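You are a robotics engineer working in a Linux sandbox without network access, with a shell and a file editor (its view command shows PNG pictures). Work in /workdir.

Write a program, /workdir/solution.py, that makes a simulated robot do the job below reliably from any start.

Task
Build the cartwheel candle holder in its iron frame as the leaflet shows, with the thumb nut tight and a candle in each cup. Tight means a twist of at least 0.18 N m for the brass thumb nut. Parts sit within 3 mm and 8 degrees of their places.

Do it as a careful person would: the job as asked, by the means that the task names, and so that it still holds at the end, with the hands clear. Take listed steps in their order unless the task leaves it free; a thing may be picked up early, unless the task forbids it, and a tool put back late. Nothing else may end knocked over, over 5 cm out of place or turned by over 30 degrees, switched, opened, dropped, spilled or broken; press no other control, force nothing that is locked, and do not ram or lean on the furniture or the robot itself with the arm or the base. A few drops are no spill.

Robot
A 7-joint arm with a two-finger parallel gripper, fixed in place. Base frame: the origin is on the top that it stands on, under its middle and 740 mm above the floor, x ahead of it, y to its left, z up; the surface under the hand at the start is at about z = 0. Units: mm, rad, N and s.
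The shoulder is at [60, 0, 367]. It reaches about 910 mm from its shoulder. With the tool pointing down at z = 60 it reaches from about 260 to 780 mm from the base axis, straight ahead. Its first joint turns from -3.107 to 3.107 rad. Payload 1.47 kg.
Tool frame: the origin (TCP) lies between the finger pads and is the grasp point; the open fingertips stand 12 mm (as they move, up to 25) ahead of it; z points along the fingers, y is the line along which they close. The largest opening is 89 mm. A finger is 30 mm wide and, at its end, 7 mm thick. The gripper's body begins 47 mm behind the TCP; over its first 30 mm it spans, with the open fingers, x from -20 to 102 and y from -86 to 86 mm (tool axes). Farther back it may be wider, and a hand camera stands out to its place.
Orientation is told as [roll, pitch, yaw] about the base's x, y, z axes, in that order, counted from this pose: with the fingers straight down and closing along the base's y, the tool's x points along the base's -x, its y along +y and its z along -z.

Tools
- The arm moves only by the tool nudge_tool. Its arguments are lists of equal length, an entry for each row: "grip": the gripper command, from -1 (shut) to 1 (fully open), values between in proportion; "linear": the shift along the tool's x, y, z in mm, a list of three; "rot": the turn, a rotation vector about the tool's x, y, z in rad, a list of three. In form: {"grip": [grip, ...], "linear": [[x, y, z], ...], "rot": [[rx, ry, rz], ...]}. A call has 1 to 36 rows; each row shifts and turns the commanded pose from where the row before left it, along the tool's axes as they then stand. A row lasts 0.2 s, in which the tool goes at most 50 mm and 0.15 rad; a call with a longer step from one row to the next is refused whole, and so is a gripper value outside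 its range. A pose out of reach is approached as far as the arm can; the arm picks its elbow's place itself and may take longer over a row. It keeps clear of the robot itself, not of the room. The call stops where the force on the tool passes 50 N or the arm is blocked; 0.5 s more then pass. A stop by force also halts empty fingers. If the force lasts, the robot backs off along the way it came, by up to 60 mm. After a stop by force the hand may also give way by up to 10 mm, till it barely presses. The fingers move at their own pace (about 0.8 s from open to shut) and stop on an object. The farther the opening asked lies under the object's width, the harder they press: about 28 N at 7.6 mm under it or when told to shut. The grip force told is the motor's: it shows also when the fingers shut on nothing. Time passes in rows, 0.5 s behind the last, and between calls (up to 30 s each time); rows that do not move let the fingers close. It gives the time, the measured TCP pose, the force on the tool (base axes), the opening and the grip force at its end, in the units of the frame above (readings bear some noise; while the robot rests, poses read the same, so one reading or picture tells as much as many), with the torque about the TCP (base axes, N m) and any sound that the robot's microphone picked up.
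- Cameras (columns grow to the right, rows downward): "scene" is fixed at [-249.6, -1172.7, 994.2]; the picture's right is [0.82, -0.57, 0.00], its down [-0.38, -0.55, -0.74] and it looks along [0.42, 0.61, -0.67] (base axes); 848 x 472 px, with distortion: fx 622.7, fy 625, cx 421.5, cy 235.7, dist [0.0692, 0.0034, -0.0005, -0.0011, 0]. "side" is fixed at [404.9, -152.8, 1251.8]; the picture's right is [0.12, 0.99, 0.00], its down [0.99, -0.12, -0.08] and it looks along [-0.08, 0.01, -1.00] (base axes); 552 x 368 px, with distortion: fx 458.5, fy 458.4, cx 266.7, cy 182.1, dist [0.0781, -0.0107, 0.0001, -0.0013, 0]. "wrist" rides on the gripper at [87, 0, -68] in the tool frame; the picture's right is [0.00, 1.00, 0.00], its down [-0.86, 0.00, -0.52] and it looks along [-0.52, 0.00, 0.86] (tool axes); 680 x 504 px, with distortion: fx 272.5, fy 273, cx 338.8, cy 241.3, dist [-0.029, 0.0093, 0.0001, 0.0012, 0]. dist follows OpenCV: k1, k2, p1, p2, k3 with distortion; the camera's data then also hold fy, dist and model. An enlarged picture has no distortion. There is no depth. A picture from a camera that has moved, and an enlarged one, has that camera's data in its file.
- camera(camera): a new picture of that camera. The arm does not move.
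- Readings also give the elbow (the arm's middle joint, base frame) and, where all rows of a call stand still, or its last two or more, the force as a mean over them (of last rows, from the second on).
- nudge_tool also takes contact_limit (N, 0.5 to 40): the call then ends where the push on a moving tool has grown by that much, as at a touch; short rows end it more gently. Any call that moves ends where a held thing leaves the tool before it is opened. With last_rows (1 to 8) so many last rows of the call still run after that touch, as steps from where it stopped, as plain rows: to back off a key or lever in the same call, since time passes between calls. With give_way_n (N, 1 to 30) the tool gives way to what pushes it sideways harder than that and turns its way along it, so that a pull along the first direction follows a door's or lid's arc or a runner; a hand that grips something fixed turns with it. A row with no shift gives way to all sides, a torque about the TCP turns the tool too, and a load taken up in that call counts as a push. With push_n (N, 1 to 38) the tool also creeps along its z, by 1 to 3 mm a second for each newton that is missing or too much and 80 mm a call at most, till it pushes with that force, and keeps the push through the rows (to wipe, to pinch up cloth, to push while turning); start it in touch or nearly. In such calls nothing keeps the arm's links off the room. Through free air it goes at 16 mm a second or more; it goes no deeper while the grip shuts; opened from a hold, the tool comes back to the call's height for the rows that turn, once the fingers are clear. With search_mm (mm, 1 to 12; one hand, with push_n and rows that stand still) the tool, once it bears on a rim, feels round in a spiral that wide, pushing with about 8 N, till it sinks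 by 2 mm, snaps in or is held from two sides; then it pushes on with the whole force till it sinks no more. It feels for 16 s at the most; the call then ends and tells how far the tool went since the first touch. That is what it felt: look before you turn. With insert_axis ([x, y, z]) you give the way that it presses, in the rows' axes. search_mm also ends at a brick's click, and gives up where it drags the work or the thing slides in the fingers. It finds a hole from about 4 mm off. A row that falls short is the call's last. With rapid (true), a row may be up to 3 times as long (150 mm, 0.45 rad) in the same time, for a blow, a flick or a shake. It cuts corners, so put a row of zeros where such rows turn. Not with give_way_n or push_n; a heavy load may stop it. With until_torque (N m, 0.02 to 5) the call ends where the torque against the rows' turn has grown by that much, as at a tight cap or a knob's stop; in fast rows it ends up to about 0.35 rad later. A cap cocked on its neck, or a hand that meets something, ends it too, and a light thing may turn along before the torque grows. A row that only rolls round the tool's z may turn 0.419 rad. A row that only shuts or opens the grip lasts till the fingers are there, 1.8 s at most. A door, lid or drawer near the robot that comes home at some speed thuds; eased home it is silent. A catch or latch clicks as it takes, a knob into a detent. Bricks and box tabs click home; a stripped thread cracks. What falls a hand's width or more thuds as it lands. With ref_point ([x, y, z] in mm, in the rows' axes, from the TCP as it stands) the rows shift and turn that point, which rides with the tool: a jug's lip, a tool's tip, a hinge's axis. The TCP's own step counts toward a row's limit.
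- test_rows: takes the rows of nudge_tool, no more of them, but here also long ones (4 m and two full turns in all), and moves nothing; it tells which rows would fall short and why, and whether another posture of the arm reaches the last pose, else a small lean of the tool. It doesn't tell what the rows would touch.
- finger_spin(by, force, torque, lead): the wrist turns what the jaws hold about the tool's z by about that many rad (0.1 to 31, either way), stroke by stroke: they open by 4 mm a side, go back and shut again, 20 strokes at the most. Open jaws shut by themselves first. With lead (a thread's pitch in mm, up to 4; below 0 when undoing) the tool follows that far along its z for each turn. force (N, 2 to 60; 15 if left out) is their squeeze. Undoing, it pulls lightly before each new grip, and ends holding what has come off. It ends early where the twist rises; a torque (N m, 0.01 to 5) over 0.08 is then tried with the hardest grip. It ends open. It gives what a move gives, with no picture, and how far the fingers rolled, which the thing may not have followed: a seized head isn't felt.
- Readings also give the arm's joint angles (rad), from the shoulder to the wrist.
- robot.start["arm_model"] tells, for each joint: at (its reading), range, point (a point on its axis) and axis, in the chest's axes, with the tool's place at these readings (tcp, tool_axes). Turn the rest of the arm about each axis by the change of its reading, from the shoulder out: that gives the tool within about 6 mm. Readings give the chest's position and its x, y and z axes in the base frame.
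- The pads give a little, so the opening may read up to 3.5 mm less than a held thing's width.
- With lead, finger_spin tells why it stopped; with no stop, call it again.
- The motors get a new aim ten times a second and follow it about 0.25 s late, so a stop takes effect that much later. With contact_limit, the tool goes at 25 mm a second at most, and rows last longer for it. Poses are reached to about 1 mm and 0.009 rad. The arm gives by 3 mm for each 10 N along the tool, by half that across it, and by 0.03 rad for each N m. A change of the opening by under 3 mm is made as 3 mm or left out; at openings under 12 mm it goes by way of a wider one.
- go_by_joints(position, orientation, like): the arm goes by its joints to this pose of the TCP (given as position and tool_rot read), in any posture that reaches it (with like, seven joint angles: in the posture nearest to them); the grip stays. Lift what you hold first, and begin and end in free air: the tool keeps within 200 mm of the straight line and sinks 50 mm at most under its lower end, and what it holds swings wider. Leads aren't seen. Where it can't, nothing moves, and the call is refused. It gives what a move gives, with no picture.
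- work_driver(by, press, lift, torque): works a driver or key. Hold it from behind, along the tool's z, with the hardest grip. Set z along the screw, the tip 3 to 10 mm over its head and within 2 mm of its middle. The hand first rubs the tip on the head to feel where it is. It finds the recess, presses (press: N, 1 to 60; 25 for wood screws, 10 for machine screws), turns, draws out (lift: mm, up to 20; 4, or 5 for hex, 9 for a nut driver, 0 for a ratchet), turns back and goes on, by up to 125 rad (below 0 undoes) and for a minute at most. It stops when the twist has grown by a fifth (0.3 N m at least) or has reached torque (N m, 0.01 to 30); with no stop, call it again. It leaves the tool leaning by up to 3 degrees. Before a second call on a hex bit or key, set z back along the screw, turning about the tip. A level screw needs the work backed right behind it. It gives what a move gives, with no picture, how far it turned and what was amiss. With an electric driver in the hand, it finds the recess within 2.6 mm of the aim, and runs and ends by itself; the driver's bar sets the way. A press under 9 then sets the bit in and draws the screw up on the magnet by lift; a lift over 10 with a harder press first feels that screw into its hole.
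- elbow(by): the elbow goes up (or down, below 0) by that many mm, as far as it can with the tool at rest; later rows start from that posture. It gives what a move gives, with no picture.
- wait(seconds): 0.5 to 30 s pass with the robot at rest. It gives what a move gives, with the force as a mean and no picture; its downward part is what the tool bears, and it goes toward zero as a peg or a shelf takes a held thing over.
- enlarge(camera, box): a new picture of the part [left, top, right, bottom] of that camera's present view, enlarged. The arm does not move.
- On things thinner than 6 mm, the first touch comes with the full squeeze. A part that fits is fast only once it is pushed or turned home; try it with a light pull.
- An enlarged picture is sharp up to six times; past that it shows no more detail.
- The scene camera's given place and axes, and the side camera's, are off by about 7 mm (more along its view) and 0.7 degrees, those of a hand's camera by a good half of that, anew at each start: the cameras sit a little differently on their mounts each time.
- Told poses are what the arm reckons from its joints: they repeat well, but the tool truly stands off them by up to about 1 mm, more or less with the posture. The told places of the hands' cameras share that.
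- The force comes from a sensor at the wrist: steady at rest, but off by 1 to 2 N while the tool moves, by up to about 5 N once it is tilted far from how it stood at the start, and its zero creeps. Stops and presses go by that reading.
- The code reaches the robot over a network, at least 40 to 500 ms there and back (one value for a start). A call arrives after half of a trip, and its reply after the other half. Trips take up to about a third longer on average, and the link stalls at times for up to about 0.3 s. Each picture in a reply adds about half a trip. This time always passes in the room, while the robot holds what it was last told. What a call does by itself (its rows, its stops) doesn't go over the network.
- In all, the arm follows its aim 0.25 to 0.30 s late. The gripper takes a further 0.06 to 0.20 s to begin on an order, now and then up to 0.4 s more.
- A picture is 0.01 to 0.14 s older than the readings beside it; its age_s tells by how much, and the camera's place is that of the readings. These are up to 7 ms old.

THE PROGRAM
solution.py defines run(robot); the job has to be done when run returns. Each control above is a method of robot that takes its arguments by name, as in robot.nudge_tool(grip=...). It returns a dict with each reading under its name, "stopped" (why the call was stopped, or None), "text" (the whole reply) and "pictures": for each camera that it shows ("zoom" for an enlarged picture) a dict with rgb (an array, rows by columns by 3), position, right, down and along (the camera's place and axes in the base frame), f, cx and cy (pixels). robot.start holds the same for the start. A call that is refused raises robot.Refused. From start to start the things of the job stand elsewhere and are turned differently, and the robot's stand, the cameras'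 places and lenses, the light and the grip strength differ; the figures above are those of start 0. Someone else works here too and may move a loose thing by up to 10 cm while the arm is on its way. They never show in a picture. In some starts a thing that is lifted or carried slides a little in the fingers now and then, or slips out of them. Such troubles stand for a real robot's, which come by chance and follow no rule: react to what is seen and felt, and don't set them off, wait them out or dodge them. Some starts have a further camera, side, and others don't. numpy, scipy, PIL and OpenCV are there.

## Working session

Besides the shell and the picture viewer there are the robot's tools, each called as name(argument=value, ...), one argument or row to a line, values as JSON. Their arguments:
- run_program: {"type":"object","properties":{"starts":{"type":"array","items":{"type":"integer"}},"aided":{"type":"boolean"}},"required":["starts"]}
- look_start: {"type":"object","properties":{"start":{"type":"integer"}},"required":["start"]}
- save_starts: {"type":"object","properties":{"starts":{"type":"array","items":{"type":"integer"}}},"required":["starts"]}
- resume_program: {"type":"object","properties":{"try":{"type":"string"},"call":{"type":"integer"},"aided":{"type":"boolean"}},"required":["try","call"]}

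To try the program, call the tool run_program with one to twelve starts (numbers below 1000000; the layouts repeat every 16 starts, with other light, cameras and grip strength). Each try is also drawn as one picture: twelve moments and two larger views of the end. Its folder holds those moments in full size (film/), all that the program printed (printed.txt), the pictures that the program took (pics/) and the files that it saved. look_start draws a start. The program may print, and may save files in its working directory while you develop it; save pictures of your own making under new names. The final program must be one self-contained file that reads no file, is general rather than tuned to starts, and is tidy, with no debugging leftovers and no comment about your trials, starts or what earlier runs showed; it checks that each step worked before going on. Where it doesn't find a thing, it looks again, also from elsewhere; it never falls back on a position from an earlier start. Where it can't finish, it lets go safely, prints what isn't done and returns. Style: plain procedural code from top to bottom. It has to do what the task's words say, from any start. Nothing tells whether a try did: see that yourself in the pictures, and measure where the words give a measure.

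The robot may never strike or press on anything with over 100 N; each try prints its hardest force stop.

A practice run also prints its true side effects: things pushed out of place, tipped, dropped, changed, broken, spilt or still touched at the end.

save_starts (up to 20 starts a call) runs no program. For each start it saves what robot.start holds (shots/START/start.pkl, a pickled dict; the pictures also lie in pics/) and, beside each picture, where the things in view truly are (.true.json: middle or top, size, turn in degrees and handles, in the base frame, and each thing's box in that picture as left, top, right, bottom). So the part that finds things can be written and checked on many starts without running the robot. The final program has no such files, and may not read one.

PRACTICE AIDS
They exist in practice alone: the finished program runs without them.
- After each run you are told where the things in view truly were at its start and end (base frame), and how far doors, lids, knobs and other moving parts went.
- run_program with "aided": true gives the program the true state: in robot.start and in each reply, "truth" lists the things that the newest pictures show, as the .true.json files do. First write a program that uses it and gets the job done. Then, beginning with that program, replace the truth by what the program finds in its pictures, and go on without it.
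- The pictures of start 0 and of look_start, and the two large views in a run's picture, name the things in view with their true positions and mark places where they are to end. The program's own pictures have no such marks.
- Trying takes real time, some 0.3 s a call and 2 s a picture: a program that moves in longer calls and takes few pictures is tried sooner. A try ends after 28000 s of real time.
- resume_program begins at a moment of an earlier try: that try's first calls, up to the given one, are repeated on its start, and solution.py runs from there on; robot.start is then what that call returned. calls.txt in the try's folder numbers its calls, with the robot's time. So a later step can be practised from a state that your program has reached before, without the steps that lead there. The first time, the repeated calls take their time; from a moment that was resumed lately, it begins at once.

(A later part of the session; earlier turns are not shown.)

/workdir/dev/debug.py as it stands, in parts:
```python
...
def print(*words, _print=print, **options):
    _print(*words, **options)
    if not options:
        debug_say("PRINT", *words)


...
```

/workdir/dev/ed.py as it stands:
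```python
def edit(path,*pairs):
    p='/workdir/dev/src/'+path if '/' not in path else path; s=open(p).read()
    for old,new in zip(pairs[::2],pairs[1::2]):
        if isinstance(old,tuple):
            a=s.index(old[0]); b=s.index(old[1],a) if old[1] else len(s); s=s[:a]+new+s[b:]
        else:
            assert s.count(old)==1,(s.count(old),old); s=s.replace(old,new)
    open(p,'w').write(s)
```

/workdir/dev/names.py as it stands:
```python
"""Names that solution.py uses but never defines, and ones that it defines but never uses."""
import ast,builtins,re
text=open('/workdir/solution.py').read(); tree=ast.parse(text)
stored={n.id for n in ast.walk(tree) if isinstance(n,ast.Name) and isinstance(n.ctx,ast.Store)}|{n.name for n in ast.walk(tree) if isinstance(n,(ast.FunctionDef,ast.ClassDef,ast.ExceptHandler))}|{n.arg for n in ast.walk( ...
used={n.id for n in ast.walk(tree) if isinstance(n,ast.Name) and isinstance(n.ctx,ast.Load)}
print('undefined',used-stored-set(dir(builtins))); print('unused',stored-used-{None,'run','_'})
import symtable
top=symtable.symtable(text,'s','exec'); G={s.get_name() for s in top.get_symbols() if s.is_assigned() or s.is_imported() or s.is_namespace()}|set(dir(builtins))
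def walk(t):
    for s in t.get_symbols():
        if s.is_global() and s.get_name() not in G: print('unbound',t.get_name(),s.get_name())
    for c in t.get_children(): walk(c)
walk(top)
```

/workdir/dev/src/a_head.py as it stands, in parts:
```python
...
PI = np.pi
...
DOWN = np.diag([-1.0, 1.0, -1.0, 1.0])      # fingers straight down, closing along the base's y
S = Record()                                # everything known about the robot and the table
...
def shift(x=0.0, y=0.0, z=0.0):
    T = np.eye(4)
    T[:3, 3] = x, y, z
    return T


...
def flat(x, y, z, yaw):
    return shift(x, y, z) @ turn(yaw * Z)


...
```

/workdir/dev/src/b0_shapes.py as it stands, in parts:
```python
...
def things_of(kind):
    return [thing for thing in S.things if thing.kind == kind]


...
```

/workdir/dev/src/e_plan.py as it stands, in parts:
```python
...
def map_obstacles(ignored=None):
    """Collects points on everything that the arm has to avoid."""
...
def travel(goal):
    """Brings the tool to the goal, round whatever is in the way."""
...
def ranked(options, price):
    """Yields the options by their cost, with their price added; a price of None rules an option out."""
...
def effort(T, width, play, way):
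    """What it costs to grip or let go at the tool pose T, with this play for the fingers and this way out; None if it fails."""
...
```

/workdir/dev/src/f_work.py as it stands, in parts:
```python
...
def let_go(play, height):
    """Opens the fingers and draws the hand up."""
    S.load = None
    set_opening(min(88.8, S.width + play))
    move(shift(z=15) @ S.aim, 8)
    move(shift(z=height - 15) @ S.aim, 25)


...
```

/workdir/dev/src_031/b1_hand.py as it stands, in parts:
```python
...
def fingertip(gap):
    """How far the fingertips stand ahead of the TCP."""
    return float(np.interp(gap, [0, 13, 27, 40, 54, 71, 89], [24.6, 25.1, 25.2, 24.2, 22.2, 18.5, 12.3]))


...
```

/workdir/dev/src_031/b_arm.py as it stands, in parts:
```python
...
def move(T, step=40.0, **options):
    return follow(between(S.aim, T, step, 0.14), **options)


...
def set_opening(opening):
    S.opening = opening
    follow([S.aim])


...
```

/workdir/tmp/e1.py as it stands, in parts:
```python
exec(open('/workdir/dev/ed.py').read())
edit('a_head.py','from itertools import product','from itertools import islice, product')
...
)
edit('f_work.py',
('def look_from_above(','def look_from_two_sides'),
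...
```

View /workdir/runs/039_start56/film.png

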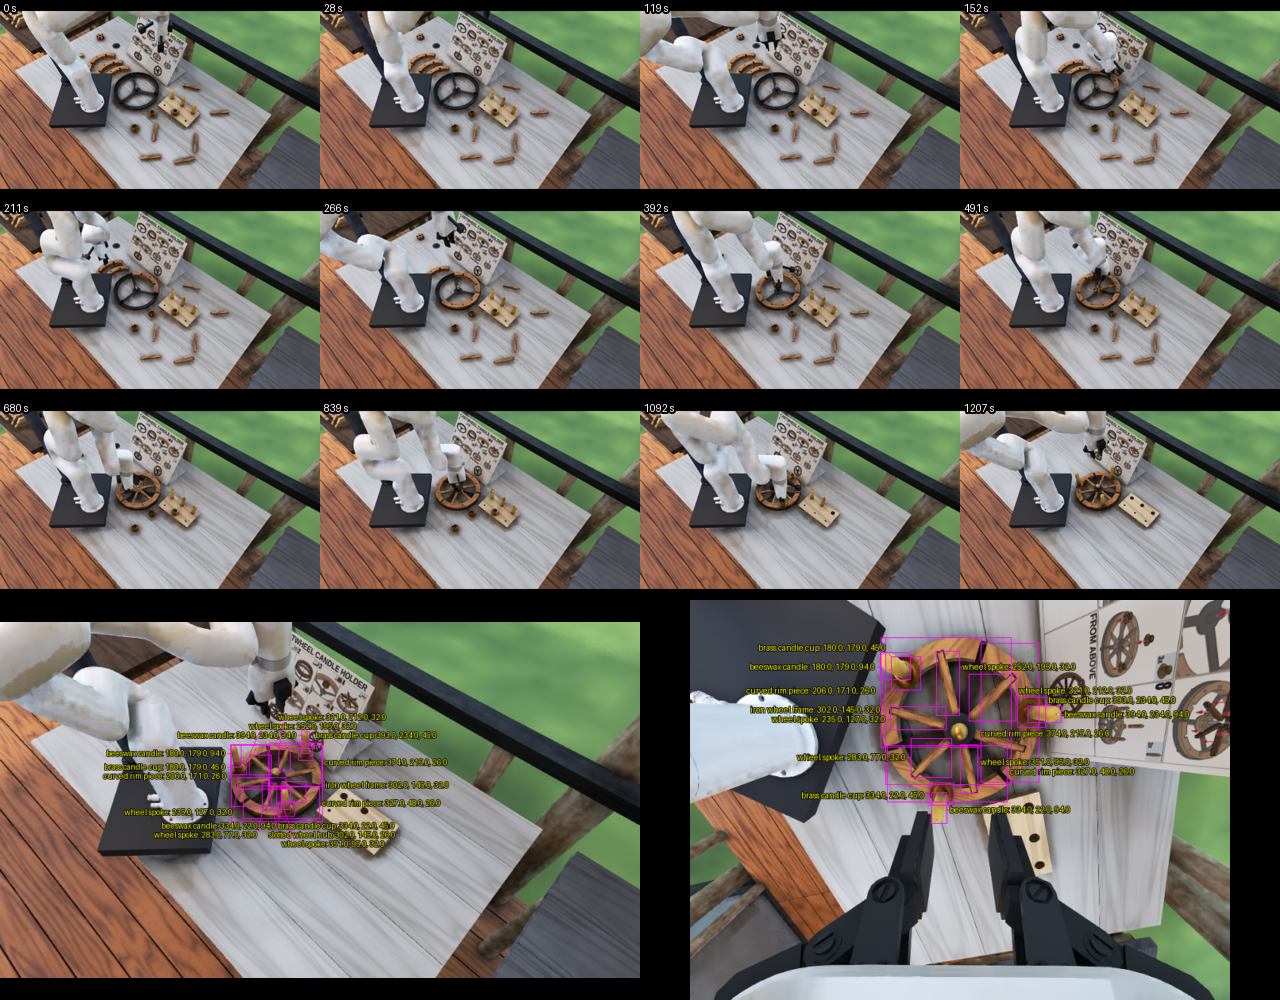

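```bash
cd /workdir && sed -n 26,38p runs/039_start56/calls.txt | cut -c1-260; grep -n -i "stopped\|STOP" runs/039_start56/printed.txt | cut -c1-260 | head -20; echo; grep -n -i "stopped\|STOP" runs/039_start58/printed.txt | cut -c1-260 | head -8; cat dev/debug.py | head -60; ls runs/039_start56 | head -30
```

```text
26 69.9 s nudge_tool
27 70.2 s enlarge
28 105.6 s nudge_tool
29 108.3 s nudge_tool
30 109.8 s nudge_tool
31 111.3 s nudge_tool
32 112.6 s nudge_tool
33 113.7 s nudge_tool
34 114.8 s nudge_tool
35 119.3 s nudge_tool
36 119.5 s enlarge
37 125.5 s nudge_tool
38 125.7 s enlarge
1:Trying again, because the arm was stopped on its way: stopped in row 5: the held thing left the tool; the commanded pose is now the measured one.



# ---------------------------------------------------------------- development only
import pickle, time
np.set_printoptions(precision=2, suppress=True, linewidth=200)
D = Record(n=0, t=0, calls=0, log=open("log.txt", "w"), fits=0)


def debug_say(*words):
    print("%6.1f c%d p%d cpu%d" % (D.t, D.calls, D.n, time.process_time()), *[np.round(w, 2) if isinstance(w, float) else w for w in words], file=D.log, flush=True)


def print(*words, _print=print, **options):
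    _print(*words, **options)
    if not options:
        debug_say("PRINT", *words)


def debug_reply(reply):
    D.t = reply["time_s"]
    D.calls += 1
    if reply["stopped"]:
        debug_say("   stopped:", reply["stopped"][:90])
    if "sound" in reply["text"] or "heard" in reply["text"]:
        debug_say("   text:", [l for l in reply["text"].split("\n") if "sound" in l or "heard" in l])


def debug_view(view):
    D.n += 1
    D.calls += 1
    view.number = D.n
    state = [(t.kind, t.pose, bool(t.seat)) for t in S.things]
    pickle.dump(dict(call=D.calls, f=view.f, centre=view.centre, tool=view.tool, gap=view.gap, mount=S.mount, white=getattr(S, "white", None), things=state,
                     load=S.load and S.load.kind, held=getattr(S, "held", None), jpg=cv2.imencode(".png", view.rgb)[1]), open("v%03d.pkl" % D.n, "wb"))


def debug_find(thing):
    if thing.score > 0.35:
        debug_say("   find", thing.kind, centre_of(thing), thing.score, "tilt", np.arccos(np.clip(thing.pose[2, 2], -1, 1)))


def debug_travel(goal, q, way, stopped):
    if not arrived(goal, 3) or np.abs(q - S.joints).max() > 0.5:
        debug_say("   travel", len(way), "to", goal[:3, 3], "off", (S.tool - goal)[:3, 3], norm(rotvec(inverse(goal) @ S.tool)), "q", q, "is", S.joints)


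def debug_overlay(view, things):
    im = (255 * (view.rgb[:, :, ::-1] / 255.) ** 0.7).astype(np.uint8).copy()
    for t in things:
        if t.kind != "stand":
            P = visible_edges(t, view, [o for o in S.things if o is not t])[0]
            for u in project(view, P)[0]:
                cv2.circle(im, (int(round(u[0] * 16)), int(round(u[1] * 16))), 12, (0, 255, 0), -1, cv2.LINE_AA, 4)
    return im


def debug_things(views):
    debug_say("mount", (inverse(S.told_mount) @ S.mount)[:3, 3], 1000 * rotvec(inverse(S.told_mount) @ S.mount), "white", S.white)
    debug_say("things", {k: len(things_of(k)) for k in S.kinds})

calls.txt
f015_far_rim.pkl
f016_near_rim.pkl
f017_hover_rim.pkl
f019_seated_rim.pkl
f022_far_rim.pkl
f023_near_rim.pkl
f024_hover_rim.pkl
f026_seated_rim.pkl
f029_far_rim.pkl
f030_near_rim.pkl
f031_hover_rim.pkl
f033_seated_rim.pkl
f034_far_hub.pkl
f035_near_hub.pkl
f038_examined_hub.pkl
f039_examined_hub.pkl
f040_examined_hub.pkl
f041_far_hub.pkl
f042_near_hub.pkl
f043_hover_hub.pkl
f044_hover_hub.pkl
f046_seated_hub.pkl
f047_far_spoke.pkl
f048_near_spoke.pkl
f049_hover_spoke.pkl
f050_hover_spoke.pkl
f052_seated_spoke.pkl
f053_far_spoke.pkl
f054_near_spoke.pkl
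```

```bash
cd /workdir && grep -n -B3 -A3 "slid " runs/039_start56/log.txt | cut -c1-200; echo; grep -n -B3 -A2 "slid " runs/039_start58/log.txt | cut -c1-200; grep -n -B8 -A3 "felt" runs/039_start58/log.txt | cut -c1-200
```

```text
35-  69.9 c28 p12 cpu41 slide [20.  0.] 0.07
36- 105.6 c29 p12 cpu42    travel 22 to [289.82 148.31 114.82] off [-0.02  0.99  0.08] 0.0 q [ 0.57 -0.11  0.    2.94 -0.    0.31  0.05] is [ 0.07 -0.13  0.58  2.94  0.23  0.32 -0.1 ]
37- 111.3 c32 p12 cpu42    stopped: stopped in row 4: the force on the tool changed by as much as was asked; the commanded pos
38: 111.3 c32 p12 cpu42 slid [ 0.5  0.1 -0.4] 7.2 [-0.3 -0.2  0.2]
39- 125.5 c38 p13 cpu42    travel 24 to [271.73 160.5  397.81] off [-0.03  1.    0.09] 0.0 q [ 0.79 -0.78  0.    2.49 -0.16  1.41  1.44] is [-0.01 -0.95  0.52  2.48  0.29  1.45  0.94]
40- 125.5 c39 p14 cpu42 frame 0.74 [-0.77  0.35 -0.44] [-0.26 -0.01 -0.77]
41- 125.5 c39 p14 cpu43 frame 0.74 [ 0.    0.   -0.45] [-0.25 -0.03 -0.02]
--
63- 164.0 c58 p19 cpu47    fit seated rim [359.99 218.95  26.2 ] yaw 0.78 score 0.88 p 19
64- 164.0 c58 p19 cpu48 slide [20.  0.] 0.07
65- 175.2 c62 p19 cpu48    stopped: stopped in row 5: the force on the tool changed by as much as was asked; the commanded pos
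66: 175.2 c62 p19 cpu48 slid [ 1.  -0.7 -1.3] 7.2 [ 3.2 -0.6 -0.3]
67- 189.6 c68 p20 cpu48    travel 24 to [271.75 159.45 397.67] off [ 0.25 -0.45  0.33] 0.0 q [ 0.79 -0.78  0.    2.5  -0.16  1.41  1.44] is [ 0.01 -0.94  0.51  2.48  0.27  1.44  0.95]
68- 189.6 c69 p21 cpu48 frame 0.79 [-1.44  0.08 -1.02] [ 0.58 -0.73  0.91]
69- 189.6 c69 p21 cpu49 frame 0.8 [ 0.   -0.   -1.02] [ 0.51 -0.43  0.12]
--
88- 241.1 c89 p26 cpu53 seated? 0.91 0.82 [ 0.85 -0.01  1.13] 0.01
89- 241.1 c89 p26 cpu53    fit seated rim [315.86  51.04  27.13] yaw -1.31 score 0.89 p 26
90- 241.1 c89 p26 cpu53 slide [20.  0.] 0.08
91: 251.3 c93 p26 cpu53 slid [14.  -0.3 -2.4] 7.2 [-7.   0.4 -0.1]
92- 265.9 c99 p27 cpu53    travel 24 to [284.76 160.18 397.27] off [ 0.04  0.02 -0.07] 0.0 q [ 0.75 -0.74  0.    2.47 -0.16  1.39  1.44] is [ 0.15 -0.83  0.42  2.47  0.16  1.39  1.08]
93- 265.9 c100 p28 cpu54 frame 0.84 [-2.84 -2.29 -0.69] [-1.51 -2.58 -2.73]
94- 265.9 c100 p28 cpu55 frame 0.84 [ 0.   -0.   -0.69] [-1.52 -2.59  0.  ]
--
380- 894.4 c413 p96 cpu136 PRINT The nut took a twist of 0.33 N m.
381- 894.4 c413 p96 cpu136 slide [15.  0.] 0.05
382- 904.8 c417 p96 cpu136    stopped: stopped in row 5: the force on the tool changed by as much as was asked; the commanded pos
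383: 904.8 c417 p96 cpu136 slid [ 4.9  0.3 -0.2] 27.6 [ 8.3 -3.3  0.3]
384- 919.4 c423 p97 cpu136    travel 24 to [283.37 157.46 397.87] off [-0.07 -0.36  0.53] 0.0 q [ 0.75 -0.75  0.    2.48 -0.16  1.39  1.44] is [ 0.15 -0.84  0.41  2.48  0.15  1.4   1.09]
385- 919.4 c424 p98 cpu137 frame 0.82 [ 0.19 -0.24  1.19] [-0.31  1.87 -0.8 ]
386- 919.4 c424 p98 cpu139 frame 0.82 [ 0.   -0.    1.19] [-0.28  1.9  -0.01]

34-  67.5 c28 p12 cpu39 things {'frame': 1, 'block': 1, 'rim': 3, 'hub': 1, 'spoke': 6, 'candle': 3, 'nut': 1, 'cup': 3, 'washer': 1}
35-  67.5 c28 p12 cpu39 slide [20.  0.] 0.16
36- 105.8 c32 p12 cpu40    stopped: stopped in row 4: the force on the tool changed by as much as was asked; the commanded pos
37: 105.8 c32 p12 cpu40 slid [ 0.7 -0.5 -1.2] 7.6 [ 0.3  1.4 -0.2]
38- 119.5 c38 p13 cpu40    travel 24 to [268.59 141.77 398.08] off [0.11 0.13 0.22] 0.0 q [ 0.75 -0.83  0.    2.52 -0.16  1.44  1.45] is [-0.04 -0.99  0.5   2.51  0.28  1.47  0.94]
39- 119.5 c39 p14 cpu40 frame 0.6 [-1.38 -0.32 -0.45] [ 0.41 -0.31  0.39]
--
48- 129.8 c43 p16 cpu43 near 0.09 0.13
49- 129.8 c43 p16 cpu43 PRINT Trying again, because the rim is no longer where it was.
50- 131.3 c44 p16 cpu43 slide [25.  0.] 0.16
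51: 143.1 c48 p16 cpu44 slid [25.2 -0.7 -2.3] 7.6 [-0.1  0.  -5.9]
52- 157.5 c54 p17 cpu44    travel 24 to [293.19 141.41 397.62] off [-0.09 -0.31 -0.02] 0.0 q [ 0.68 -0.75  0.    2.48 -0.16  1.39  1.44] is [-0.1  -0.92  0.52  2.48  0.28  1.43  0.95]
53- 157.5 c55 p18 cpu44 frame 0.58 [-1.78 -1.65 -0.56] [ 0.49 -0.44  5.52]
198- 451.8 c186 p54 cpu95 down [1. 0.] [ 1.02  0.51 12.16] [0.1 0.1 0.4]
199- 454.0 c188 p54 cpu95    stopped: stopped in row 4: the force on the tool changed by as much as was asked; the commanded pos
200- 454.0 c188 p54 cpu95 down [0. 1.] [-1.28  0.61 12.46] [-0.3 -0.1  0.1]
201- 456.4 c190 p54 cpu95    stopped: stopped in row 5: the force on the tool changed by as much as was asked; the commanded pos
202- 456.4 c190 p54 cpu95 down [-1.  0.] [-1.08 -0.19 11.96] [0.  0.5 0.5]
203- 458.5 c192 p54 cpu95    stopped: stopped in row 3: the force on the tool changed by as much as was asked; the commanded pos
204- 458.5 c192 p54 cpu95 down [-0. -1.] [ 1.22 -1.19 13.46] [0.2 0.5 0.6]
205- 462.2 c194 p54 cpu95    stopped: stopped in row 3: it sank and bears again, or is held from two sides; the commanded pose i
206: 462.2 c194 p54 cpu95 felt [-0.78  0.31  0.16] [-0.2  0.4  1.4]
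207- 463.4 c195 p54 cpu95    stopped: stopped in row 3: the force on the tool changed by as much as was asked; the commanded pos
208- 463.4 c195 p54 cpu95 pressed spoke seat [0.34 0.78 0.16] tool [0.34 0.78] facing 1.0 f 1.2
209- 463.4 c196 p55 cpu95 held 0.84 [-0.14  0.02 -0.74] [4.79 8.18 0.2 ] gap 14.8
--
227- 497.1 c215 p60 cpu100    stopped: stopped in row 6: the force on the tool changed by as much as was asked; the commanded pos
228- 497.1 c215 p60 cpu100 down [1. 0.] [-0.62  0.5  11.72] [0.7 0.3 0.5]
229- 499.2 c217 p60 cpu100    stopped: stopped in row 3: the force on the tool changed by as much as was asked; the commanded pos
230- 499.2 c217 p60 cpu100 down [0. 1.] [-1.02 -0.7  13.02] [0.2 0.1 0.5]
231- 501.3 c219 p60 cpu100    stopped: stopped in row 3: the force on the tool changed by as much as was asked; the commanded pos
232- 501.3 c219 p60 cpu100 down [-1.  0.] [ 0.58 -0.8  14.22] [-0.1  0.2  0.2]
233- 503.5 c221 p60 cpu100    stopped: stopped in row 4: the force on the tool changed by as much as was asked; the commanded pos
234- 503.5 c221 p60 cpu100 down [-0. -1.] [ 0.88  0.9  14.72] [-0.1  0.   0.3]
235: 522.5 c223 p60 cpu100 felt [-2.82  1.7  -0.98] [ 7.7 -0.4  8.9]
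236- 523.8 c224 p60 cpu100    stopped: stopped in row 4: the force on the tool changed by as much as was asked; the commanded pos
237- 523.8 c224 p60 cpu100 pressed spoke seat [-2.69 -0.99 -1.07] tool [-2.7  -0.96] facing 1.0 f 0.0
238- 523.8 c225 p61 cpu100 held 0.75 [-0.12 -0.01 -1.81] [  3.04 -12.32   2.34] gap 14.8
```

```bash
cd /workdir && sed -n 28,34p runs/039_start58/log.txt | cut -c1-200; sed -n 150,250p runs/039_start58/log.txt | grep -v "stopped:" | cut -c1-170
```

```text
  67.5 c28 p12 cpu32    find nut [-173.65  520.69   11.  ] 0.71 tilt 0.0
  67.5 c28 p12 cpu33    find cup [604.9  -95.82  27.5 ] 0.8 tilt 0.0
  67.5 c28 p12 cpu38    find cup [738.43 123.35  17.77] 0.7 tilt 0.0
  67.5 c28 p12 cpu38    find cup [795.45  -2.34  17.83] 0.68 tilt 0.0
  67.5 c28 p12 cpu39    find washer [136.74 583.05   6.5 ] 0.83 tilt 0.0
  67.5 c28 p12 cpu39 mount [3.48 4.99 2.77] [-2.78 -6.22  3.52] white [0.71 0.7  0.71]
  67.5 c28 p12 cpu39 things {'frame': 1, 'block': 1, 'rim': 3, 'hub': 1, 'spoke': 6, 'candle': 3, 'nut': 1, 'cup': 3, 'washer': 1}
 364.2 c139 p42 cpu81 down (0, 0) [ 0.29 -0.19 12.08] [ 0.5 -0.6 -0.1]
 367.6 c141 p42 cpu81 down [1. 0.] [-0.01 -0.69  1.08] [0.9 0.5 0.3]
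 369.0 c142 p42 cpu82 pressed hub seat [0.01 0.64 1.08] tool [-0.04 -0.64] facing -1.0 f -0.3
 369.0 c143 p43 cpu82 held 0.73 [-0.01  0.04 -0.15] [-0.29 -1.79  0.43] gap 55.1
 369.0 c143 p43 cpu82 rest [ 0.03 -0.7   1.23] [ 1.32 -1.   -2.18]
 372.4 c147 p44 cpu82 frame 0.77 [-0.2  -0.72 -0.25] [0.13 0.38 0.27]
 372.4 c147 p44 cpu82 seated? 0.75 0.82 [0.36 0.02 1.1 ] 0.0
 372.4 c147 p44 cpu82    fit seated hub [304.85 121.99  27.1 ] yaw -1.93 score 0.78 p 44
 372.4 c147 p44 cpu85 grip spoke [ 648.72 -231.38    7.5 ] cost 0.48 play 18 [ 0.   -0.   -1.17]
 381.9 c148 p44 cpu85    travel 24 to [ 648.72 -231.38  132.11] off [ 1.58  2.28 -1.51] 0.01 q [-0.37  0.78  0.    1.48 -0.    0.88  1.17] is [-0.31  0.79 -0.07  1.47  0.
 382.7 c150 p45 cpu85    fit far0 spoke [ 648.72 -231.38    7.5 ] yaw 1.59 score 0.66 p 45
 382.7 c150 p45 cpu85    fit far spoke [ 647.98 -228.93    7.5 ] yaw 1.59 score 0.85 p 45
 382.7 c150 p45 cpu86 grip spoke [ 647.98 -228.93    7.5 ] cost 0.49 play 18 [ 0.   -0.   -1.18]
 385.1 c152 p46 cpu86    fit near spoke [ 647.58 -230.05    7.5 ] yaw 1.59 score 0.86 p 46
 389.6 c155 p46 cpu86 gap 14.8 off [ 0.32 -0.15  0.39] share 0.81
 402.5 c160 p48 cpu87 held 0.73 [-0.41  0.7   1.76] [-0.44  3.03  1.52] gap 14.8
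 402.5 c160 p48 cpu88 frame 0.75 [0.41 0.85 0.25] [ 2.74 -6.13 -2.43]
 402.5 c160 p48 cpu89 support [ 0.08 -0.13  0.26] [0.45 0.53 1.31]
 402.5 c160 p48 cpu89    fit hover spoke [373.79 132.01  51.84] yaw -2.98 score 0.86 p 48
 405.1 c161 p48 cpu89 astray 2.97 left [ 0.26  0.33 -0.06] [ 0.06 -3.06 -1.06]
 407.1 c162 p48 cpu89 down (0, 0) [ 0.06  0.63 12.34] [-0.2  0.2  0.6]
 410.7 c164 p48 cpu89 down [1. 0.] [-0.04 -0.87  0.74] [0.3 0.1 0.4]
 412.2 c165 p48 cpu89 pressed spoke seat [-0.9  -0.09  0.33] tool [-0.9  -0.08] facing 1.0 f 1.2
 412.2 c166 p49 cpu89 held 0.72 [ 0.16  0.02 -0.44] [0.53 2.05 0.31] gap 14.8
 412.2 c166 p49 cpu89 rest [-0.7  -0.22  0.77] [ 2.89 -4.67  0.65]
 415.6 c170 p50 cpu89 frame 0.7 [-0.01 -0.27  0.46] [ 2.28 -6.82  1.81]
 415.6 c170 p50 cpu89 seated? 0.82 0.94 [ 0.25 -0.1   1.11] 0.01
 415.6 c170 p50 cpu89    fit seated spoke [374.55 133.57  33.11] yaw -2.98 score 0.86 p 50
 415.6 c170 p50 cpu92 grip spoke [ 463.11 -380.43    7.5 ] cost 0.49 play 18 [ 0.   -0.    1.03]
 425.2 c172 p51 cpu92    fit far0 spoke [ 463.11 -380.43    7.5 ] yaw 0.27 score 0.65 p 51
 425.2 c172 p51 cpu92    fit far spoke [ 463.3  -381.29    7.5 ] yaw 0.28 score 0.82 p 51
 425.2 c172 p51 cpu93 grip spoke [ 463.3  -381.29    7.5 ] cost 0.5 play 18 [ 0.   -0.    1.04]
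 427.4 c174 p52 cpu93    fit near spoke [ 464.23 -380.81    7.5 ] yaw 0.28 score 0.89 p 52
 432.1 c177 p52 cpu93 gap 14.8 off [ 0.07 -0.39  0.49] share 0.85
 445.2 c182 p54 cpu94 held 0.69 [-0.3   0.75 -0.66] [1.94 2.98 4.21] gap 14.8
 445.2 c182 p54 cpu94 frame 0.69 [ 0.81 -0.21  0.03] [1.79 1.01 0.52]
 445.2 c182 p54 cpu95 support [-0.41  0.77  0.61] [ 2.77 -1.45 -4.99]
 445.2 c182 p54 cpu95    fit hover spoke [332.42 187.37  54.06] yaw 1.2 score 0.89 p 54
 447.5 c183 p54 cpu95 astray 2.42 left [ 0.72  0.51 -0.04] [-1.13 -2.87  0.54]
 449.3 c184 p54 cpu95 down (0, 0) [ 1.02  0.31 13.36] [ 0.1 -0.1  0.2]
 451.8 c186 p54 cpu95 down [1. 0.] [ 1.02  0.51 12.16] [0.1 0.1 0.4]
 454.0 c188 p54 cpu95 down [0. 1.] [-1.28  0.61 12.46] [-0.3 -0.1  0.1]
 456.4 c190 p54 cpu95 down [-1.  0.] [-1.08 -0.19 11.96] [0.  0.5 0.5]
 458.5 c192 p54 cpu95 down [-0. -1.] [ 1.22 -1.19 13.46] [0.2 0.5 0.6]
 462.2 c194 p54 cpu95 felt [-0.78  0.31  0.16] [-0.2  0.4  1.4]
 463.4 c195 p54 cpu95 pressed spoke seat [0.34 0.78 0.16] tool [0.34 0.78] facing 1.0 f 1.2
 463.4 c196 p55 cpu95 held 0.84 [-0.14  0.02 -0.74] [4.79 8.18 0.2 ] gap 14.8
 463.4 c196 p55 cpu95 rest [-0.63  0.5   0.89] [14.1   2.85 -0.73]
 466.9 c200 p56 cpu95 frame 0.62 [-0.16 -0.37 -0.07] [3.01 1.84 6.7 ]
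 466.9 c200 p56 cpu95 seated? 0.82 0.9 [-0.34  0.6   0.64] 0.02
 466.9 c200 p56 cpu95    fit seated spoke [330.12 188.77  32.64] yaw 1.2 score 0.89 p 56
 466.9 c200 p56 cpu98 grip spoke [ 525.63 -154.59    7.5 ] cost 0.42 play 18 [ 0.   -0.    0.14]
 475.1 c202 p57 cpu98    fit far0 spoke [ 525.63 -154.59    7.5 ] yaw 2.96 score 0.71 p 57
 475.1 c202 p57 cpu98    fit far spoke [ 524.2 -155.1    7.5] yaw 2.95 score 0.82 p 57
 475.1 c202 p57 cpu99 grip spoke [ 524.2 -155.1    7.5] cost 0.42 play 18 [ 0.   -0.    0.13]
 477.2 c204 p58 cpu99    fit near spoke [ 524.3  -155.36    7.5 ] yaw 2.96 score 0.88 p 58
 481.9 c207 p58 cpu99 gap 14.8 off [ 0.   -0.04 -1.01] share 0.79
 490.6 c211 p60 cpu100 held 0.63 [ 0.65  0.71 -0.73] [ 3.77 14.83  0.5 ] gap 14.8
 490.6 c211 p60 cpu100 frame 0.73 [-0.78  1.11  0.57] [ -3.54  -5.58 -10.69]
 490.6 c211 p60 cpu100 support [-0.11 -0.02  0.03] [ 0.75 -2.75 -1.17]
 490.6 c211 p60 cpu100    fit hover spoke [350.97  66.17  55.13] yaw 2.26 score 0.88 p 60
 492.6 c212 p60 cpu100 astray 4.29 left [0.08 0.3  0.82] [-2.34 -1.59 -1.93]
 494.5 c213 p60 cpu100 down (0, 0) [ 0.78  0.3  14.32] [-0.3  0.   0.2]
 497.1 c215 p60 cpu100 down [1. 0.] [-0.62  0.5  11.72] [0.7 0.3 0.5]
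 499.2 c217 p60 cpu100 down [0. 1.] [-1.02 -0.7  13.02] [0.2 0.1 0.5]
 501.3 c219 p60 cpu100 down [-1.  0.] [ 0.58 -0.8  14.22] [-0.1  0.2  0.2]
 503.5 c221 p60 cpu100 down [-0. -1.] [ 0.88  0.9  14.72] [-0.1  0.   0.3]
 522.5 c223 p60 cpu100 felt [-2.82  1.7  -0.98] [ 7.7 -0.4  8.9]
 523.8 c224 p60 cpu100 pressed spoke seat [-2.69 -0.99 -1.07] tool [-2.7  -0.96] facing 1.0 f 0.0
 523.8 c225 p61 cpu100 held 0.75 [-0.12 -0.01 -1.81] [  3.04 -12.32   2.34] gap 14.8
 523.8 c225 p61 cpu100 rest [-2.55  1.61  0.73] [  5.05 -14.95   1.71]
 527.1 c229 p62 cpu101 frame 0.73 [-1.32  0.66  0.57] [-2.74 -8.4  -3.  ]
 527.1 c229 p62 cpu101 seated? 0.86 0.91 [ 0.6  -1.15  1.47] 0.03
 527.1 c229 p62 cpu101    fit seated spoke [347.82  67.2   33.47] yaw 2.25 score 0.88 p 62
 527.1 c229 p62 cpu103 grip spoke [ 449.45 -110.75    7.5 ] cost 0.58 play 18 [ 0.  -0.   0.9]
 535.7 c231 p63 cpu103    fit far0 spoke [ 449.45 -110.75    7.5 ] yaw 0.62 score 0.72 p 63
 535.7 c231 p63 cpu103    fit far spoke [ 449.11 -111.35    7.5 ] yaw 0.61 score 0.85 p 63
 535.7 c231 p63 cpu104 grip spoke [ 449.11 -111.35    7.5 ] cost 0.59 play 18 [ 0.   -0.    0.89]
 537.9 c233 p64 cpu104    fit near spoke [ 449.47 -111.08    7.5 ] yaw 0.61 score 0.88 p 64
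 542.6 c236 p64 cpu104 gap 15.2 off [ 0.33 -0.02  0.69] share 0.77
 553.4 c241 p66 cpu105 held 0.73 [ 0.62  0.84 -0.95] [-0.47  9.06  2.56] gap 14.8
 553.4 c241 p66 cpu106 frame 0.72 [1.61 0.46 0.83] [2.79 3.64 4.82]
```

```bash
cd /workdir && ls runs/039_start56/s0*.pkl | head -30; cat tmp/upto.py; echo ------; cat tmp/upto2.py; echo -----; cat dev/resume.py; echo ----; cat dev/build.py; cat dev/s.sh; cat tmp/drops.py
```

```text
runs/039_start56/s0027_rim.pkl
runs/039_start56/s0057_rim.pkl
runs/039_start56/s0088_rim.pkl
runs/039_start56/s0118_hub.pkl
runs/039_start56/s0128_hub.pkl
runs/039_start56/s0158_spoke.pkl
runs/039_start56/s0186_spoke.pkl
runs/039_start56/s0208_spoke.pkl
runs/039_start56/s0228_spoke.pkl
runs/039_start56/s0252_spoke.pkl
runs/039_start56/s0277_spoke.pkl
runs/039_start56/s0310_washer.pkl
runs/039_start56/s0330_nut.pkl
runs/039_start56/s0343_screw.pkl
runs/039_start56/s0412_cup.pkl
runs/039_start56/s0446_cup.pkl
runs/039_start56/s0471_cup.pkl
runs/039_start56/s0490_candle.pkl
runs/039_start56/s0509_candle.pkl
runs/039_start56/s0528_candle.pkl
def body():
    empty = [seat for seat in S.seats if seat.part is None]
    S.seats = [seat for seat in S.seats if seat.part or seat.kind == empty[0].kind]
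    global tighten_nut
    tighten_nut = lambda: 0.3
    build()
    print("Not seated:", [seat.kind for seat in S.seats if seat.part is None])
------
def body():
    S.failures = 1
    kind = empty_seats()[0]
    S.seats = [seat for seat in S.seats if seat.part or list(PARTS).index(seat.kind) <= list(PARTS).index(kind)]
    build()
    print("Not seated:", empty_seats())
-----
"""resume.py RUN CALL [body.py]: a solution.py that goes on from the saved state."""
import sys,glob,base64,subprocess
f=sorted(glob.glob('/workdir/runs/*%s/s%04d_*.pkl'%(sys.argv[1],int(sys.argv[2]))))[0]
body=open(sys.argv[3]).read() if len(sys.argv)>3 else 'def body():\n    build()\n    print("Not seated:", [seat.kind for seat in S.seats if seat.part is None])\n'
open('/workdir/tmp/x_resume.py','w').write(body+"\n\ndef run(robot):\n    import base64\n    debug_load(base64.b64decode(%r))\n    S.robot = robot\n    body()\n"%base64.b64encode(open(f,'rb').read()))
subprocess.run(['python3','/workdir/dev/build.py','dev','/workdir/tmp/x_resume.py']); print(f)
----
"""build.py [dev] [extra.py ...]: joins dev/src into solution.py; without 'dev' the debugging lines are left out."""
import sys,glob
args=sys.argv[1:]; dev='dev' in args
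text=''.join(open(f).read() for f in sorted(glob.glob('/workdir/dev/src/*.py')))
if dev: text+=open('/workdir/dev/debug.py').read()
else: text=''.join(l for l in text.splitlines(True) if '#dbg' not in l)
for f in args:
    if f!='dev': text+='\n\n'+open(f).read()
open('/workdir/solution.py','w').write(text.rstrip()+'\n')
compile(text,'solution.py','exec'); print(len(text.splitlines()),'lines')
#!/bin/bash
/workdir/dev/sum.sh $1 | sed 's/\[c[0-9]* p[0-9]* arm was stopped on its way: dropped on purpose.\]//g; s/{[^}]*}//g; s/([0-2],-\?[0-2])//g; s/\b[a-z][a-z][a-z]:0 //g; s/arm was stopped on its way: stopped in row/SLIP?/g; s/\[c[0-9]* p[0-9]* The [^]]*\]//g' | cut -c1-${2:-420}
# practice only: the program itself lets go of parts on the way
DROP = Record(rng=None, chance=dict(rim=.15, hub=.3, spoke=.15, washer=.6, nut=.6, cup=.5, candle=.5), salt=2, just=False)
_follow = follow


def follow(poses, **options):
    import sys
    if S.load is not None and len(poses) > 8 and sys._getframe(1).f_code.co_name == "travel" and sys._getframe(2).f_code.co_name == "put_in" and not S.failures:
        if DROP.rng is None:
            DROP.rng = np.random.default_rng([DROP.salt, int(abs(things_of("frame")[0].pose[0, 3]))])
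        if DROP.rng.random() < DROP.chance[S.load.kind]:
            k = int(DROP.rng.integers(4, len(poses) - 1))
            if k > 30:
                _follow(poses[:k - 30])
            some = poses[max(0, k - 30):k + 1]
            rows = rows_for(some)
            rows["grip"][-4:] = [(S.width + 5) / 44.4 - 1] * 4
            note(S.robot.nudge_tool(**rows))
            S.aim = S.tool
            set_opening(S.opening)
            debug_say("DROP", S.load.kind, "row", k, "of", len(poses), "at", (some[-2] @ S.held)[:3, 3], "gap", S.gap)
            return "dropped on purpose"
    return _follow(poses, **options)
```

```bash
cd /workdir && cat > tmp/slide_exp.py <<'EOF'
def body():
    frame = things_of("frame")[0]
    map_obstacles()
    options = [Record(cost=0, tool=flat(*frame.pose[:2, 3], 45 + fingertip(32), yaw) @ DOWN) for yaw in np.arange(0, 2 * PI, PI / 6)]
    grip = next(ranked(options, lambda option: effort(option.tool, 32, 14, 45 * Z)), None)
    S.opening = 46
    travel(shift(z=45) @ grip.tool)
    move(grip.tool, 5, contact_limit=7)
    print("before", S.force)
    set_opening(0)
    print("gripped", S.force, S.gap)
    before = S.tool
    for k in range(8):
        move(shift(3) @ S.aim)
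        print(k, (S.tool - before)[:3, 3], S.force)
    move(shift(z=3) @ S.aim)
    print("up", (S.tool - before)[:3, 3], S.force)
    for k in range(8):
        move(shift(-3) @ S.aim)
        print(k, (S.tool - before)[:3, 3], S.force)
    r = move(shift(20) @ S.aim, 3, contact_limit=35)
    print(r, (S.tool - before)[:3, 3], S.force)
    S.width = S.gap
    let_go(18, 65)
EOF
python3 dev/resume.py 039_start56 27 tmp/slide_exp.py
```

```text
2046 lines
/workdir/runs/039_start56/s0027_rim.pkl
```

resume_program(
  try="039_start56",
  call=27,
)

```text
start 56: the program ran to its end; ended at 105 s after 24 calls; force stops 0; side effects: none; picture: runs/040_start56/film.png
truly, at the start (base frame, mm): iron wheel frame middle [290.0, 148.0, 32.0], turned 45.0 degrees; curved rim piece middle [133.0, 282.0, 13.0], turned 136.0 degrees; brass candle cup middle [388.0, -26.0, 18.0], turned -12.0 degrees; beeswax candle middle [511.0, 80.0, 56.0], turned -43.0 degrees; curved rim piece middle [84.0, 340.0, 13.0], turned 135.0 degrees; brass candle cup middle [521.0, -26.0, 28.0], turned -43.0 degrees; beeswax candle middle [569.0, 25.0, 56.0], turned -43.0 degrees; curved rim piece middle [21.0, 416.0, 13.0], turned 132.0 degrees; brass candle cup middle [289.0, -116.0, 18.0], turned -41.0 degrees; beeswax candle middle [628.0, -30.0, 56.0], turned -43.0 degrees; slotted wheel hub middle [-5.0, 667.0, 13.0], turned 123.0 degrees; wheel spoke middle [550.0, -299.0, 8.0], turned -169.0 degrees; wheel spoke middle [402.0, -140.0, 8.0], turned 80.0 degrees; wheel spoke middle [621.0, -204.0, 8.0], turned -100.0 degrees; wheel spoke middle [645.0, 172.0, 8.0], turned -15.0 degrees; wheel spoke middle [378.0, -280.0, 8.0], turned -176.0 degrees
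truly, at the end (base frame, mm): iron wheel frame middle [309.0, 149.0, 32.0], turned 45.0 degrees; curved rim piece middle [133.0, 282.0, 13.0], turned 136.0 degrees; brass candle cup middle [388.0, -26.0, 18.0], turned -12.0 degrees; beeswax candle middle [511.0, 80.0, 56.0], turned -43.0 degrees; curved rim piece middle [84.0, 340.0, 13.0], turned 135.0 degrees; brass candle cup middle [521.0, -26.0, 28.0], turned -43.0 degrees; beeswax candle middle [569.0, 25.0, 56.0], turned -43.0 degrees; curved rim piece middle [21.0, 416.0, 13.0], turned 132.0 degrees; brass candle cup middle [289.0, -116.0, 18.0], turned -41.0 degrees; beeswax candle middle [628.0, -30.0, 56.0], turned -43.0 degrees; slotted wheel hub middle [-5.0, 667.0, 13.0], turned 123.0 degrees; wheel spoke middle [550.0, -299.0, 8.0], turned -169.0 degrees; wheel spoke middle [402.0, -140.0, 8.0], turned 80.0 degrees; wheel spoke middle [621.0, -204.0, 8.0], turned -100.0 degrees; wheel spoke middle [645.0, 172.0, 8.0], turned -15.0 degrees; wheel spoke middle [378.0, -280.0, 8.0], turned -176.0 degrees
before [ 0.  -0.3  0. ]
gripped [ 0.2 -1.6  1.1] 7.2
0 [0.1 0.  0. ] [-5.8 -0.5  6.7]
1 [0.3 0.  0. ] [-11.5  -0.6  13.8]
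2 [ 1.3  0.2 -1. ] [-13.9   1.2  11.7]
3 [ 6.5  0.  -2.4] [-7.6  1.8  0. ]
4 [15.   0.1 -1.5] [ 0.  -0.3 -6.3]
5 [18.1 -0.4 -1.5] [-0.1 -0.3 -6.4]
6 [20.9  0.2 -1.7] [-0.2 -0.4 -6.4]
7 [24.2 -0.3 -2.2] [ 0.  -0.3 -6.3]
up [23.4 -0.3  1.1] [-0.1 -0.3 -6.4]
0 [21.4 -0.6  1.5] [ 0.2 -0.4 -6.6]
1 [18.   0.2  1.2] [ 0.  -0.4 -6.3]
2 [15.3  0.1  1.1] [ 0.1 -0.5 -6.5]
3 [11.9 -0.4  0.8] [ 0.  -0.4 -6.4]
4 [ 9.1 -0.2  1.2] [ 0.  -0.2 -6.3]
5 [5.8 0.2 1.6] [ 0.   0.  -6.5]
6 [4.3 0.8 3.5] [ -0.2  -0.1 -12.2]
7 [0.8 0.2 3.2] [  0.   -0.5 -12.5]
None [19.5  0.2  2.7] [  0.   -0.2 -12.4]
```

```bash
cd /workdir && python3 - <<'EOF'
exec(open('/workdir/dev/ed.py').read())
edit('f_work.py',
'''        before = S.tool
        move(slide @ S.aim, 3, contact_limit=20)
''','''        before = S.tool
        move(shift(z=5) @ S.aim, 2)         # takes most of its weight
        move(slide @ S.aim, 3, contact_limit=20)
        move(shift(z=-5) @ S.aim, 2)
''')
EOF
python3 dev/build.py dev; python3 dev/names.py
```

```text
2015 lines
undefined set()
unused {'debug_overlay', 'debug_load'}
```

run_program(
  starts=[41,43,44,46],
)

```text
start 41: the program ran to its end; ended at 1102 s after 491 calls; force stops 0; side effects: none; picture: runs/041_start41/film.png
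truly, at the start (base frame, mm): iron wheel frame middle [343.0, -233.0, 32.0], turned 1.0 degrees; curved rim piece middle [255.0, -6.0, 13.0], turned 89.0 degrees; brass candle cup middle [275.0, -619.0, 18.0], turned 142.0 degrees; beeswax candle middle [430.0, -435.0, 56.0], turned -90.0 degrees; curved rim piece middle [300.0, 81.0, 13.0], turned 90.0 degrees; brass candle cup middle [103.0, -552.0, 18.0], turned 177.0 degrees; beeswax candle middle [430.0, -515.0, 56.0], turned -90.0 degrees; curved rim piece middle [303.0, 161.0, 13.0], turned 92.0 degrees; brass candle cup middle [415.0, -743.0, 18.0], turned 58.0 degrees; beeswax candle middle [430.0, -595.0, 56.0], turned -90.0 degrees; slotted wheel hub middle [490.0, 282.0, 13.0], turned 98.0 degrees; wheel spoke middle [238.0, -404.0, 8.0], turned -1.0 degrees; wheel spoke middle [254.0, -469.0, 8.0], turned 0.0 degrees; wheel spoke middle [91.0, -347.0, 8.0], turned 129.0 degrees; wheel spoke middle [512.0, -521.0, 8.0], turned 78.0 degrees; wheel spoke middle [177.0, -714.0, 8.0], turned 149.0 degrees
truly, at the end (base frame, mm): iron wheel frame middle [343.0, -233.0, 32.0], turned 0.0 degrees; curved rim piece middle [293.0, -319.0, 26.0], turned -120.0 degrees; brass candle cup middle [279.0, -125.0, 45.0], turned -171.0 degrees; beeswax candle middle [471.0, -232.0, 94.0], turned -75.0 degrees; curved rim piece middle [293.0, -147.0, 26.0], turned 121.0 degrees; brass candle cup middle [470.0, -232.0, 45.0], turned -122.0 degrees; beeswax candle middle [280.0, -125.0, 94.0], turned -59.0 degrees; curved rim piece middle [443.0, -232.0, 26.0], turned 0.0 degrees; brass candle cup middle [280.0, -343.0, 45.0], turned 58.0 degrees; beeswax candle middle [281.0, -343.0, 94.0], turned -90.0 degrees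; slotted wheel hub middle [343.0, -233.0, 26.0], turned 59.0 degrees; wheel spoke middle [343.0, -303.0, 32.0], turned -90.0 degrees; wheel spoke middle [283.0, -268.0, 32.0], turned 30.0 degrees; wheel spoke middle [405.0, -197.0, 32.0], turned -149.0 degrees; wheel spoke middle [282.0, -198.0, 32.0], turned 151.0 degrees; wheel spoke middle [405.0, -267.0, 32.0], turned 151.0 degrees
The nut took a twist of 0.28 N m.
The candle holder is built, with the nut tight and a candle in each cup.

start 43: the program ran to its end; ended at 1325 s after 584 calls; force stops 0; side effects: none; picture: runs/041_start43/film.png
truly, at the start (base frame, mm): iron wheel frame middle [338.0, -200.0, 32.0], turned 0.0 degrees; curved rim piece middle [275.0, 5.0, 13.0], turned 88.0 degrees; brass candle cup middle [365.0, -388.0, 17.0], turned 82.0 degrees; beeswax candle middle [430.0, -435.0, 56.0], turned -90.0 degrees; curved rim piece middle [300.0, 82.0, 13.0], turned 90.0 degrees; brass candle cup middle [351.0, -704.0, 18.0], turned -113.0 degrees; beeswax candle middle [430.0, -515.0, 56.0], turned -90.0 degrees; curved rim piece middle [316.0, 159.0, 13.0], turned 89.0 degrees; brass candle cup middle [597.0, -610.0, 18.0], turned 48.0 degrees; beeswax candle middle [430.0, -595.0, 56.0], turned -90.0 degrees; slotted wheel hub middle [76.0, 317.0, 13.0], turned 10.0 degrees; wheel spoke middle [258.0, -394.0, 8.0], turned 6.0 degrees; wheel spoke middle [48.0, -316.0, 8.0], turned -50.0 degrees; wheel spoke middle [173.0, -491.0, 8.0], turned 5.0 degrees; wheel spoke middle [26.0, -415.0, 8.0], turned 176.0 degrees; wheel spoke middle [207.0, -529.0, 8.0], turned 0.0 degrees
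truly, at the end (base frame, mm): iron wheel frame middle [337.0, -199.0, 32.0], turned 0.0 degrees; curved rim piece middle [287.0, -286.0, 26.0], turned -120.0 degrees; brass candle cup middle [274.0, -90.0, 45.0], turned 158.0 degrees; beeswax candle middle [274.0, -91.0, 94.0], turned -91.0 degrees; curved rim piece middle [287.0, -113.0, 26.0], turned 120.0 degrees; brass candle cup middle [464.0, -198.0, 45.0], turned -82.0 degrees; beeswax candle middle [464.0, -198.0, 94.0], turned -60.0 degrees; curved rim piece middle [437.0, -198.0, 26.0], turned 1.0 degrees; brass candle cup middle [275.0, -309.0, 45.0], turned 20.0 degrees; beeswax candle middle [275.0, -309.0, 94.0], turned -88.0 degrees; slotted wheel hub middle [337.0, -199.0, 26.0], turned -120.0 degrees; wheel spoke middle [276.0, -235.0, 32.0], turned 31.0 degrees; wheel spoke middle [397.0, -164.0, 32.0], turned 31.0 degrees; wheel spoke middle [399.0, -234.0, 32.0], turned -29.0 degrees; wheel spoke middle [337.0, -270.0, 32.0], turned -90.0 degrees; wheel spoke middle [337.0, -129.0, 32.0], turned -90.0 degrees
Trying again, because the arm was stopped on its way: stopped in row 8: the held thing left the tool; the commanded pose is now the measured one.
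The nut took a twist of 0.27 N m.
Trying again, because the cup does not sit right.
The candle holder is built, with the nut tight and a candle in each cup.

start 44: the program ran to its end; ended at 1209 s after 545 calls; force stops 0; side effects: none; picture: runs/041_start44/film.png
truly, at the start (base frame, mm): iron wheel frame middle [345.0, -191.0, 32.0], turned 2.0 degrees; curved rim piece middle [264.0, 50.0, 13.0], turned 88.0 degrees; brass candle cup middle [382.0, -417.0, 28.0], turned -101.0 degrees; beeswax candle middle [451.0, -430.0, 56.0], turned -101.0 degrees; curved rim piece middle [631.0, 161.0, 13.0], turned -178.0 degrees; brass candle cup middle [11.0, -411.0, 18.0], turned 109.0 degrees; beeswax candle middle [436.0, -508.0, 56.0], turned -101.0 degrees; curved rim piece middle [300.0, 150.0, 13.0], turned 90.0 degrees; brass candle cup middle [318.0, -615.0, 17.0], turned 131.0 degrees; beeswax candle middle [421.0, -587.0, 56.0], turned -101.0 degrees; slotted wheel hub middle [217.0, 334.0, 13.0], turned 129.0 degrees; wheel spoke middle [224.0, -396.0, 8.0], turned 5.0 degrees; wheel spoke middle [215.0, -455.0, 8.0], turned 10.0 degrees; wheel spoke middle [75.0, -218.0, 8.0], turned -117.0 degrees; wheel spoke middle [215.0, -566.0, 8.0], turned 4.0 degrees; wheel spoke middle [319.0, -694.0, 8.0], turned -164.0 degrees
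truly, at the end (base frame, mm): iron wheel frame middle [344.0, -190.0, 32.0], turned 1.0 degrees; curved rim piece middle [293.0, -105.0, 26.0], turned 121.0 degrees; brass candle cup middle [282.0, -301.0, 45.0], turned -105.0 degrees; beeswax candle middle [280.0, -82.0, 94.0], turned -75.0 degrees; curved rim piece middle [295.0, -277.0, 26.0], turned -119.0 degrees; brass candle cup middle [280.0, -82.0, 45.0], turned 167.0 degrees; beeswax candle middle [471.0, -188.0, 94.0], turned -74.0 degrees; curved rim piece middle [444.0, -188.0, 26.0], turned 1.0 degrees; brass candle cup middle [471.0, -188.0, 45.0], turned -165.0 degrees; beeswax candle middle [283.0, -301.0, 94.0], turned -105.0 degrees; slotted wheel hub middle [344.0, -190.0, 26.0], turned 0.0 degrees; wheel spoke middle [344.0, -260.0, 32.0], turned -89.0 degrees; wheel spoke middle [283.0, -226.0, 32.0], turned 31.0 degrees; wheel spoke middle [404.0, -154.0, 32.0], turned 31.0 degrees; wheel spoke middle [343.0, -120.0, 32.0], turned -89.0 degrees; wheel spoke middle [405.0, -224.0, 32.0], turned 152.0 degrees
Trying again, because the rim is no longer where it was.
Trying again, because the arm was stopped on its way: stopped in row 6: the held thing left the tool; the commanded pose is now the measured one.
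The nut took a twist of 0.27 N m.
Trying again, because the cup is no longer where it was.
The candle holder is built, with the nut tight and a candle in each cup.

start 46: the program ran to its end; ended at 1336 s after 578 calls; force stops 1, the hardest at 62 N; side effects: none; picture: runs/041_start46/film.png
truly, at the start (base frame, mm): iron wheel frame middle [288.0, -220.0, 32.0], turned -2.0 degrees; curved rim piece middle [316.0, -6.0, 13.0], turned 93.0 degrees; brass candle cup middle [80.0, -464.0, 18.0], turned 154.0 degrees; beeswax candle middle [424.0, -454.0, 56.0], turned -89.0 degrees; curved rim piece middle [300.0, 81.0, 13.0], turned 90.0 degrees; brass candle cup middle [312.0, -511.0, 17.0], turned -80.0 degrees; beeswax candle middle [426.0, -534.0, 56.0], turned -89.0 degrees; curved rim piece middle [341.0, 184.0, 13.0], turned -87.0 degrees; brass candle cup middle [583.0, -604.0, 18.0], turned 5.0 degrees; beeswax candle middle [428.0, -614.0, 56.0], turned -89.0 degrees; slotted wheel hub middle [510.0, 291.0, 13.0], turned 178.0 degrees; wheel spoke middle [230.0, -405.0, 8.0], turned 0.0 degrees; wheel spoke middle [216.0, -452.0, 8.0], turned 6.0 degrees; wheel spoke middle [153.0, -541.0, 8.0], turned 80.0 degrees; wheel spoke middle [152.0, -630.0, 8.0], turned -178.0 degrees; wheel spoke middle [442.0, -723.0, 8.0], turned -177.0 degrees
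truly, at the end (base frame, mm): iron wheel frame middle [288.0, -219.0, 32.0], turned -2.0 degrees; curved rim piece middle [388.0, -223.0, 26.0], turned -2.0 degrees; brass candle cup middle [223.0, -329.0, 45.0], turned -178.0 degrees; beeswax candle middle [229.0, -108.0, 94.0], turned 89.0 degrees; curved rim piece middle [241.0, -132.0, 26.0], turned 118.0 degrees; brass candle cup middle [229.0, -108.0, 45.0], turned -110.0 degrees; beeswax candle middle [415.0, -224.0, 94.0], turned -62.0 degrees; curved rim piece middle [236.0, -305.0, 26.0], turned -121.0 degrees; brass candle cup middle [415.0, -224.0, 45.0], turned 4.0 degrees; beeswax candle middle [223.0, -329.0, 94.0], turned -91.0 degrees; slotted wheel hub middle [288.0, -220.0, 26.0], turned 60.0 degrees; wheel spoke middle [227.0, -254.0, 32.0], turned 29.0 degrees; wheel spoke middle [287.0, -290.0, 32.0], turned -91.0 degrees; wheel spoke middle [228.0, -182.0, 32.0], turned 148.0 degrees; wheel spoke middle [290.0, -149.0, 32.0], turned -92.0 degrees; wheel spoke middle [348.0, -256.0, 32.0], turned 148.0 degrees
Trying again, because the rim does not go into its seat.
Trying again, because the spoke is not between the fingers as it was.
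The nut took a twist of 0.27 N m.
The candle holder is built, with the nut tight and a candle in each cup.
```

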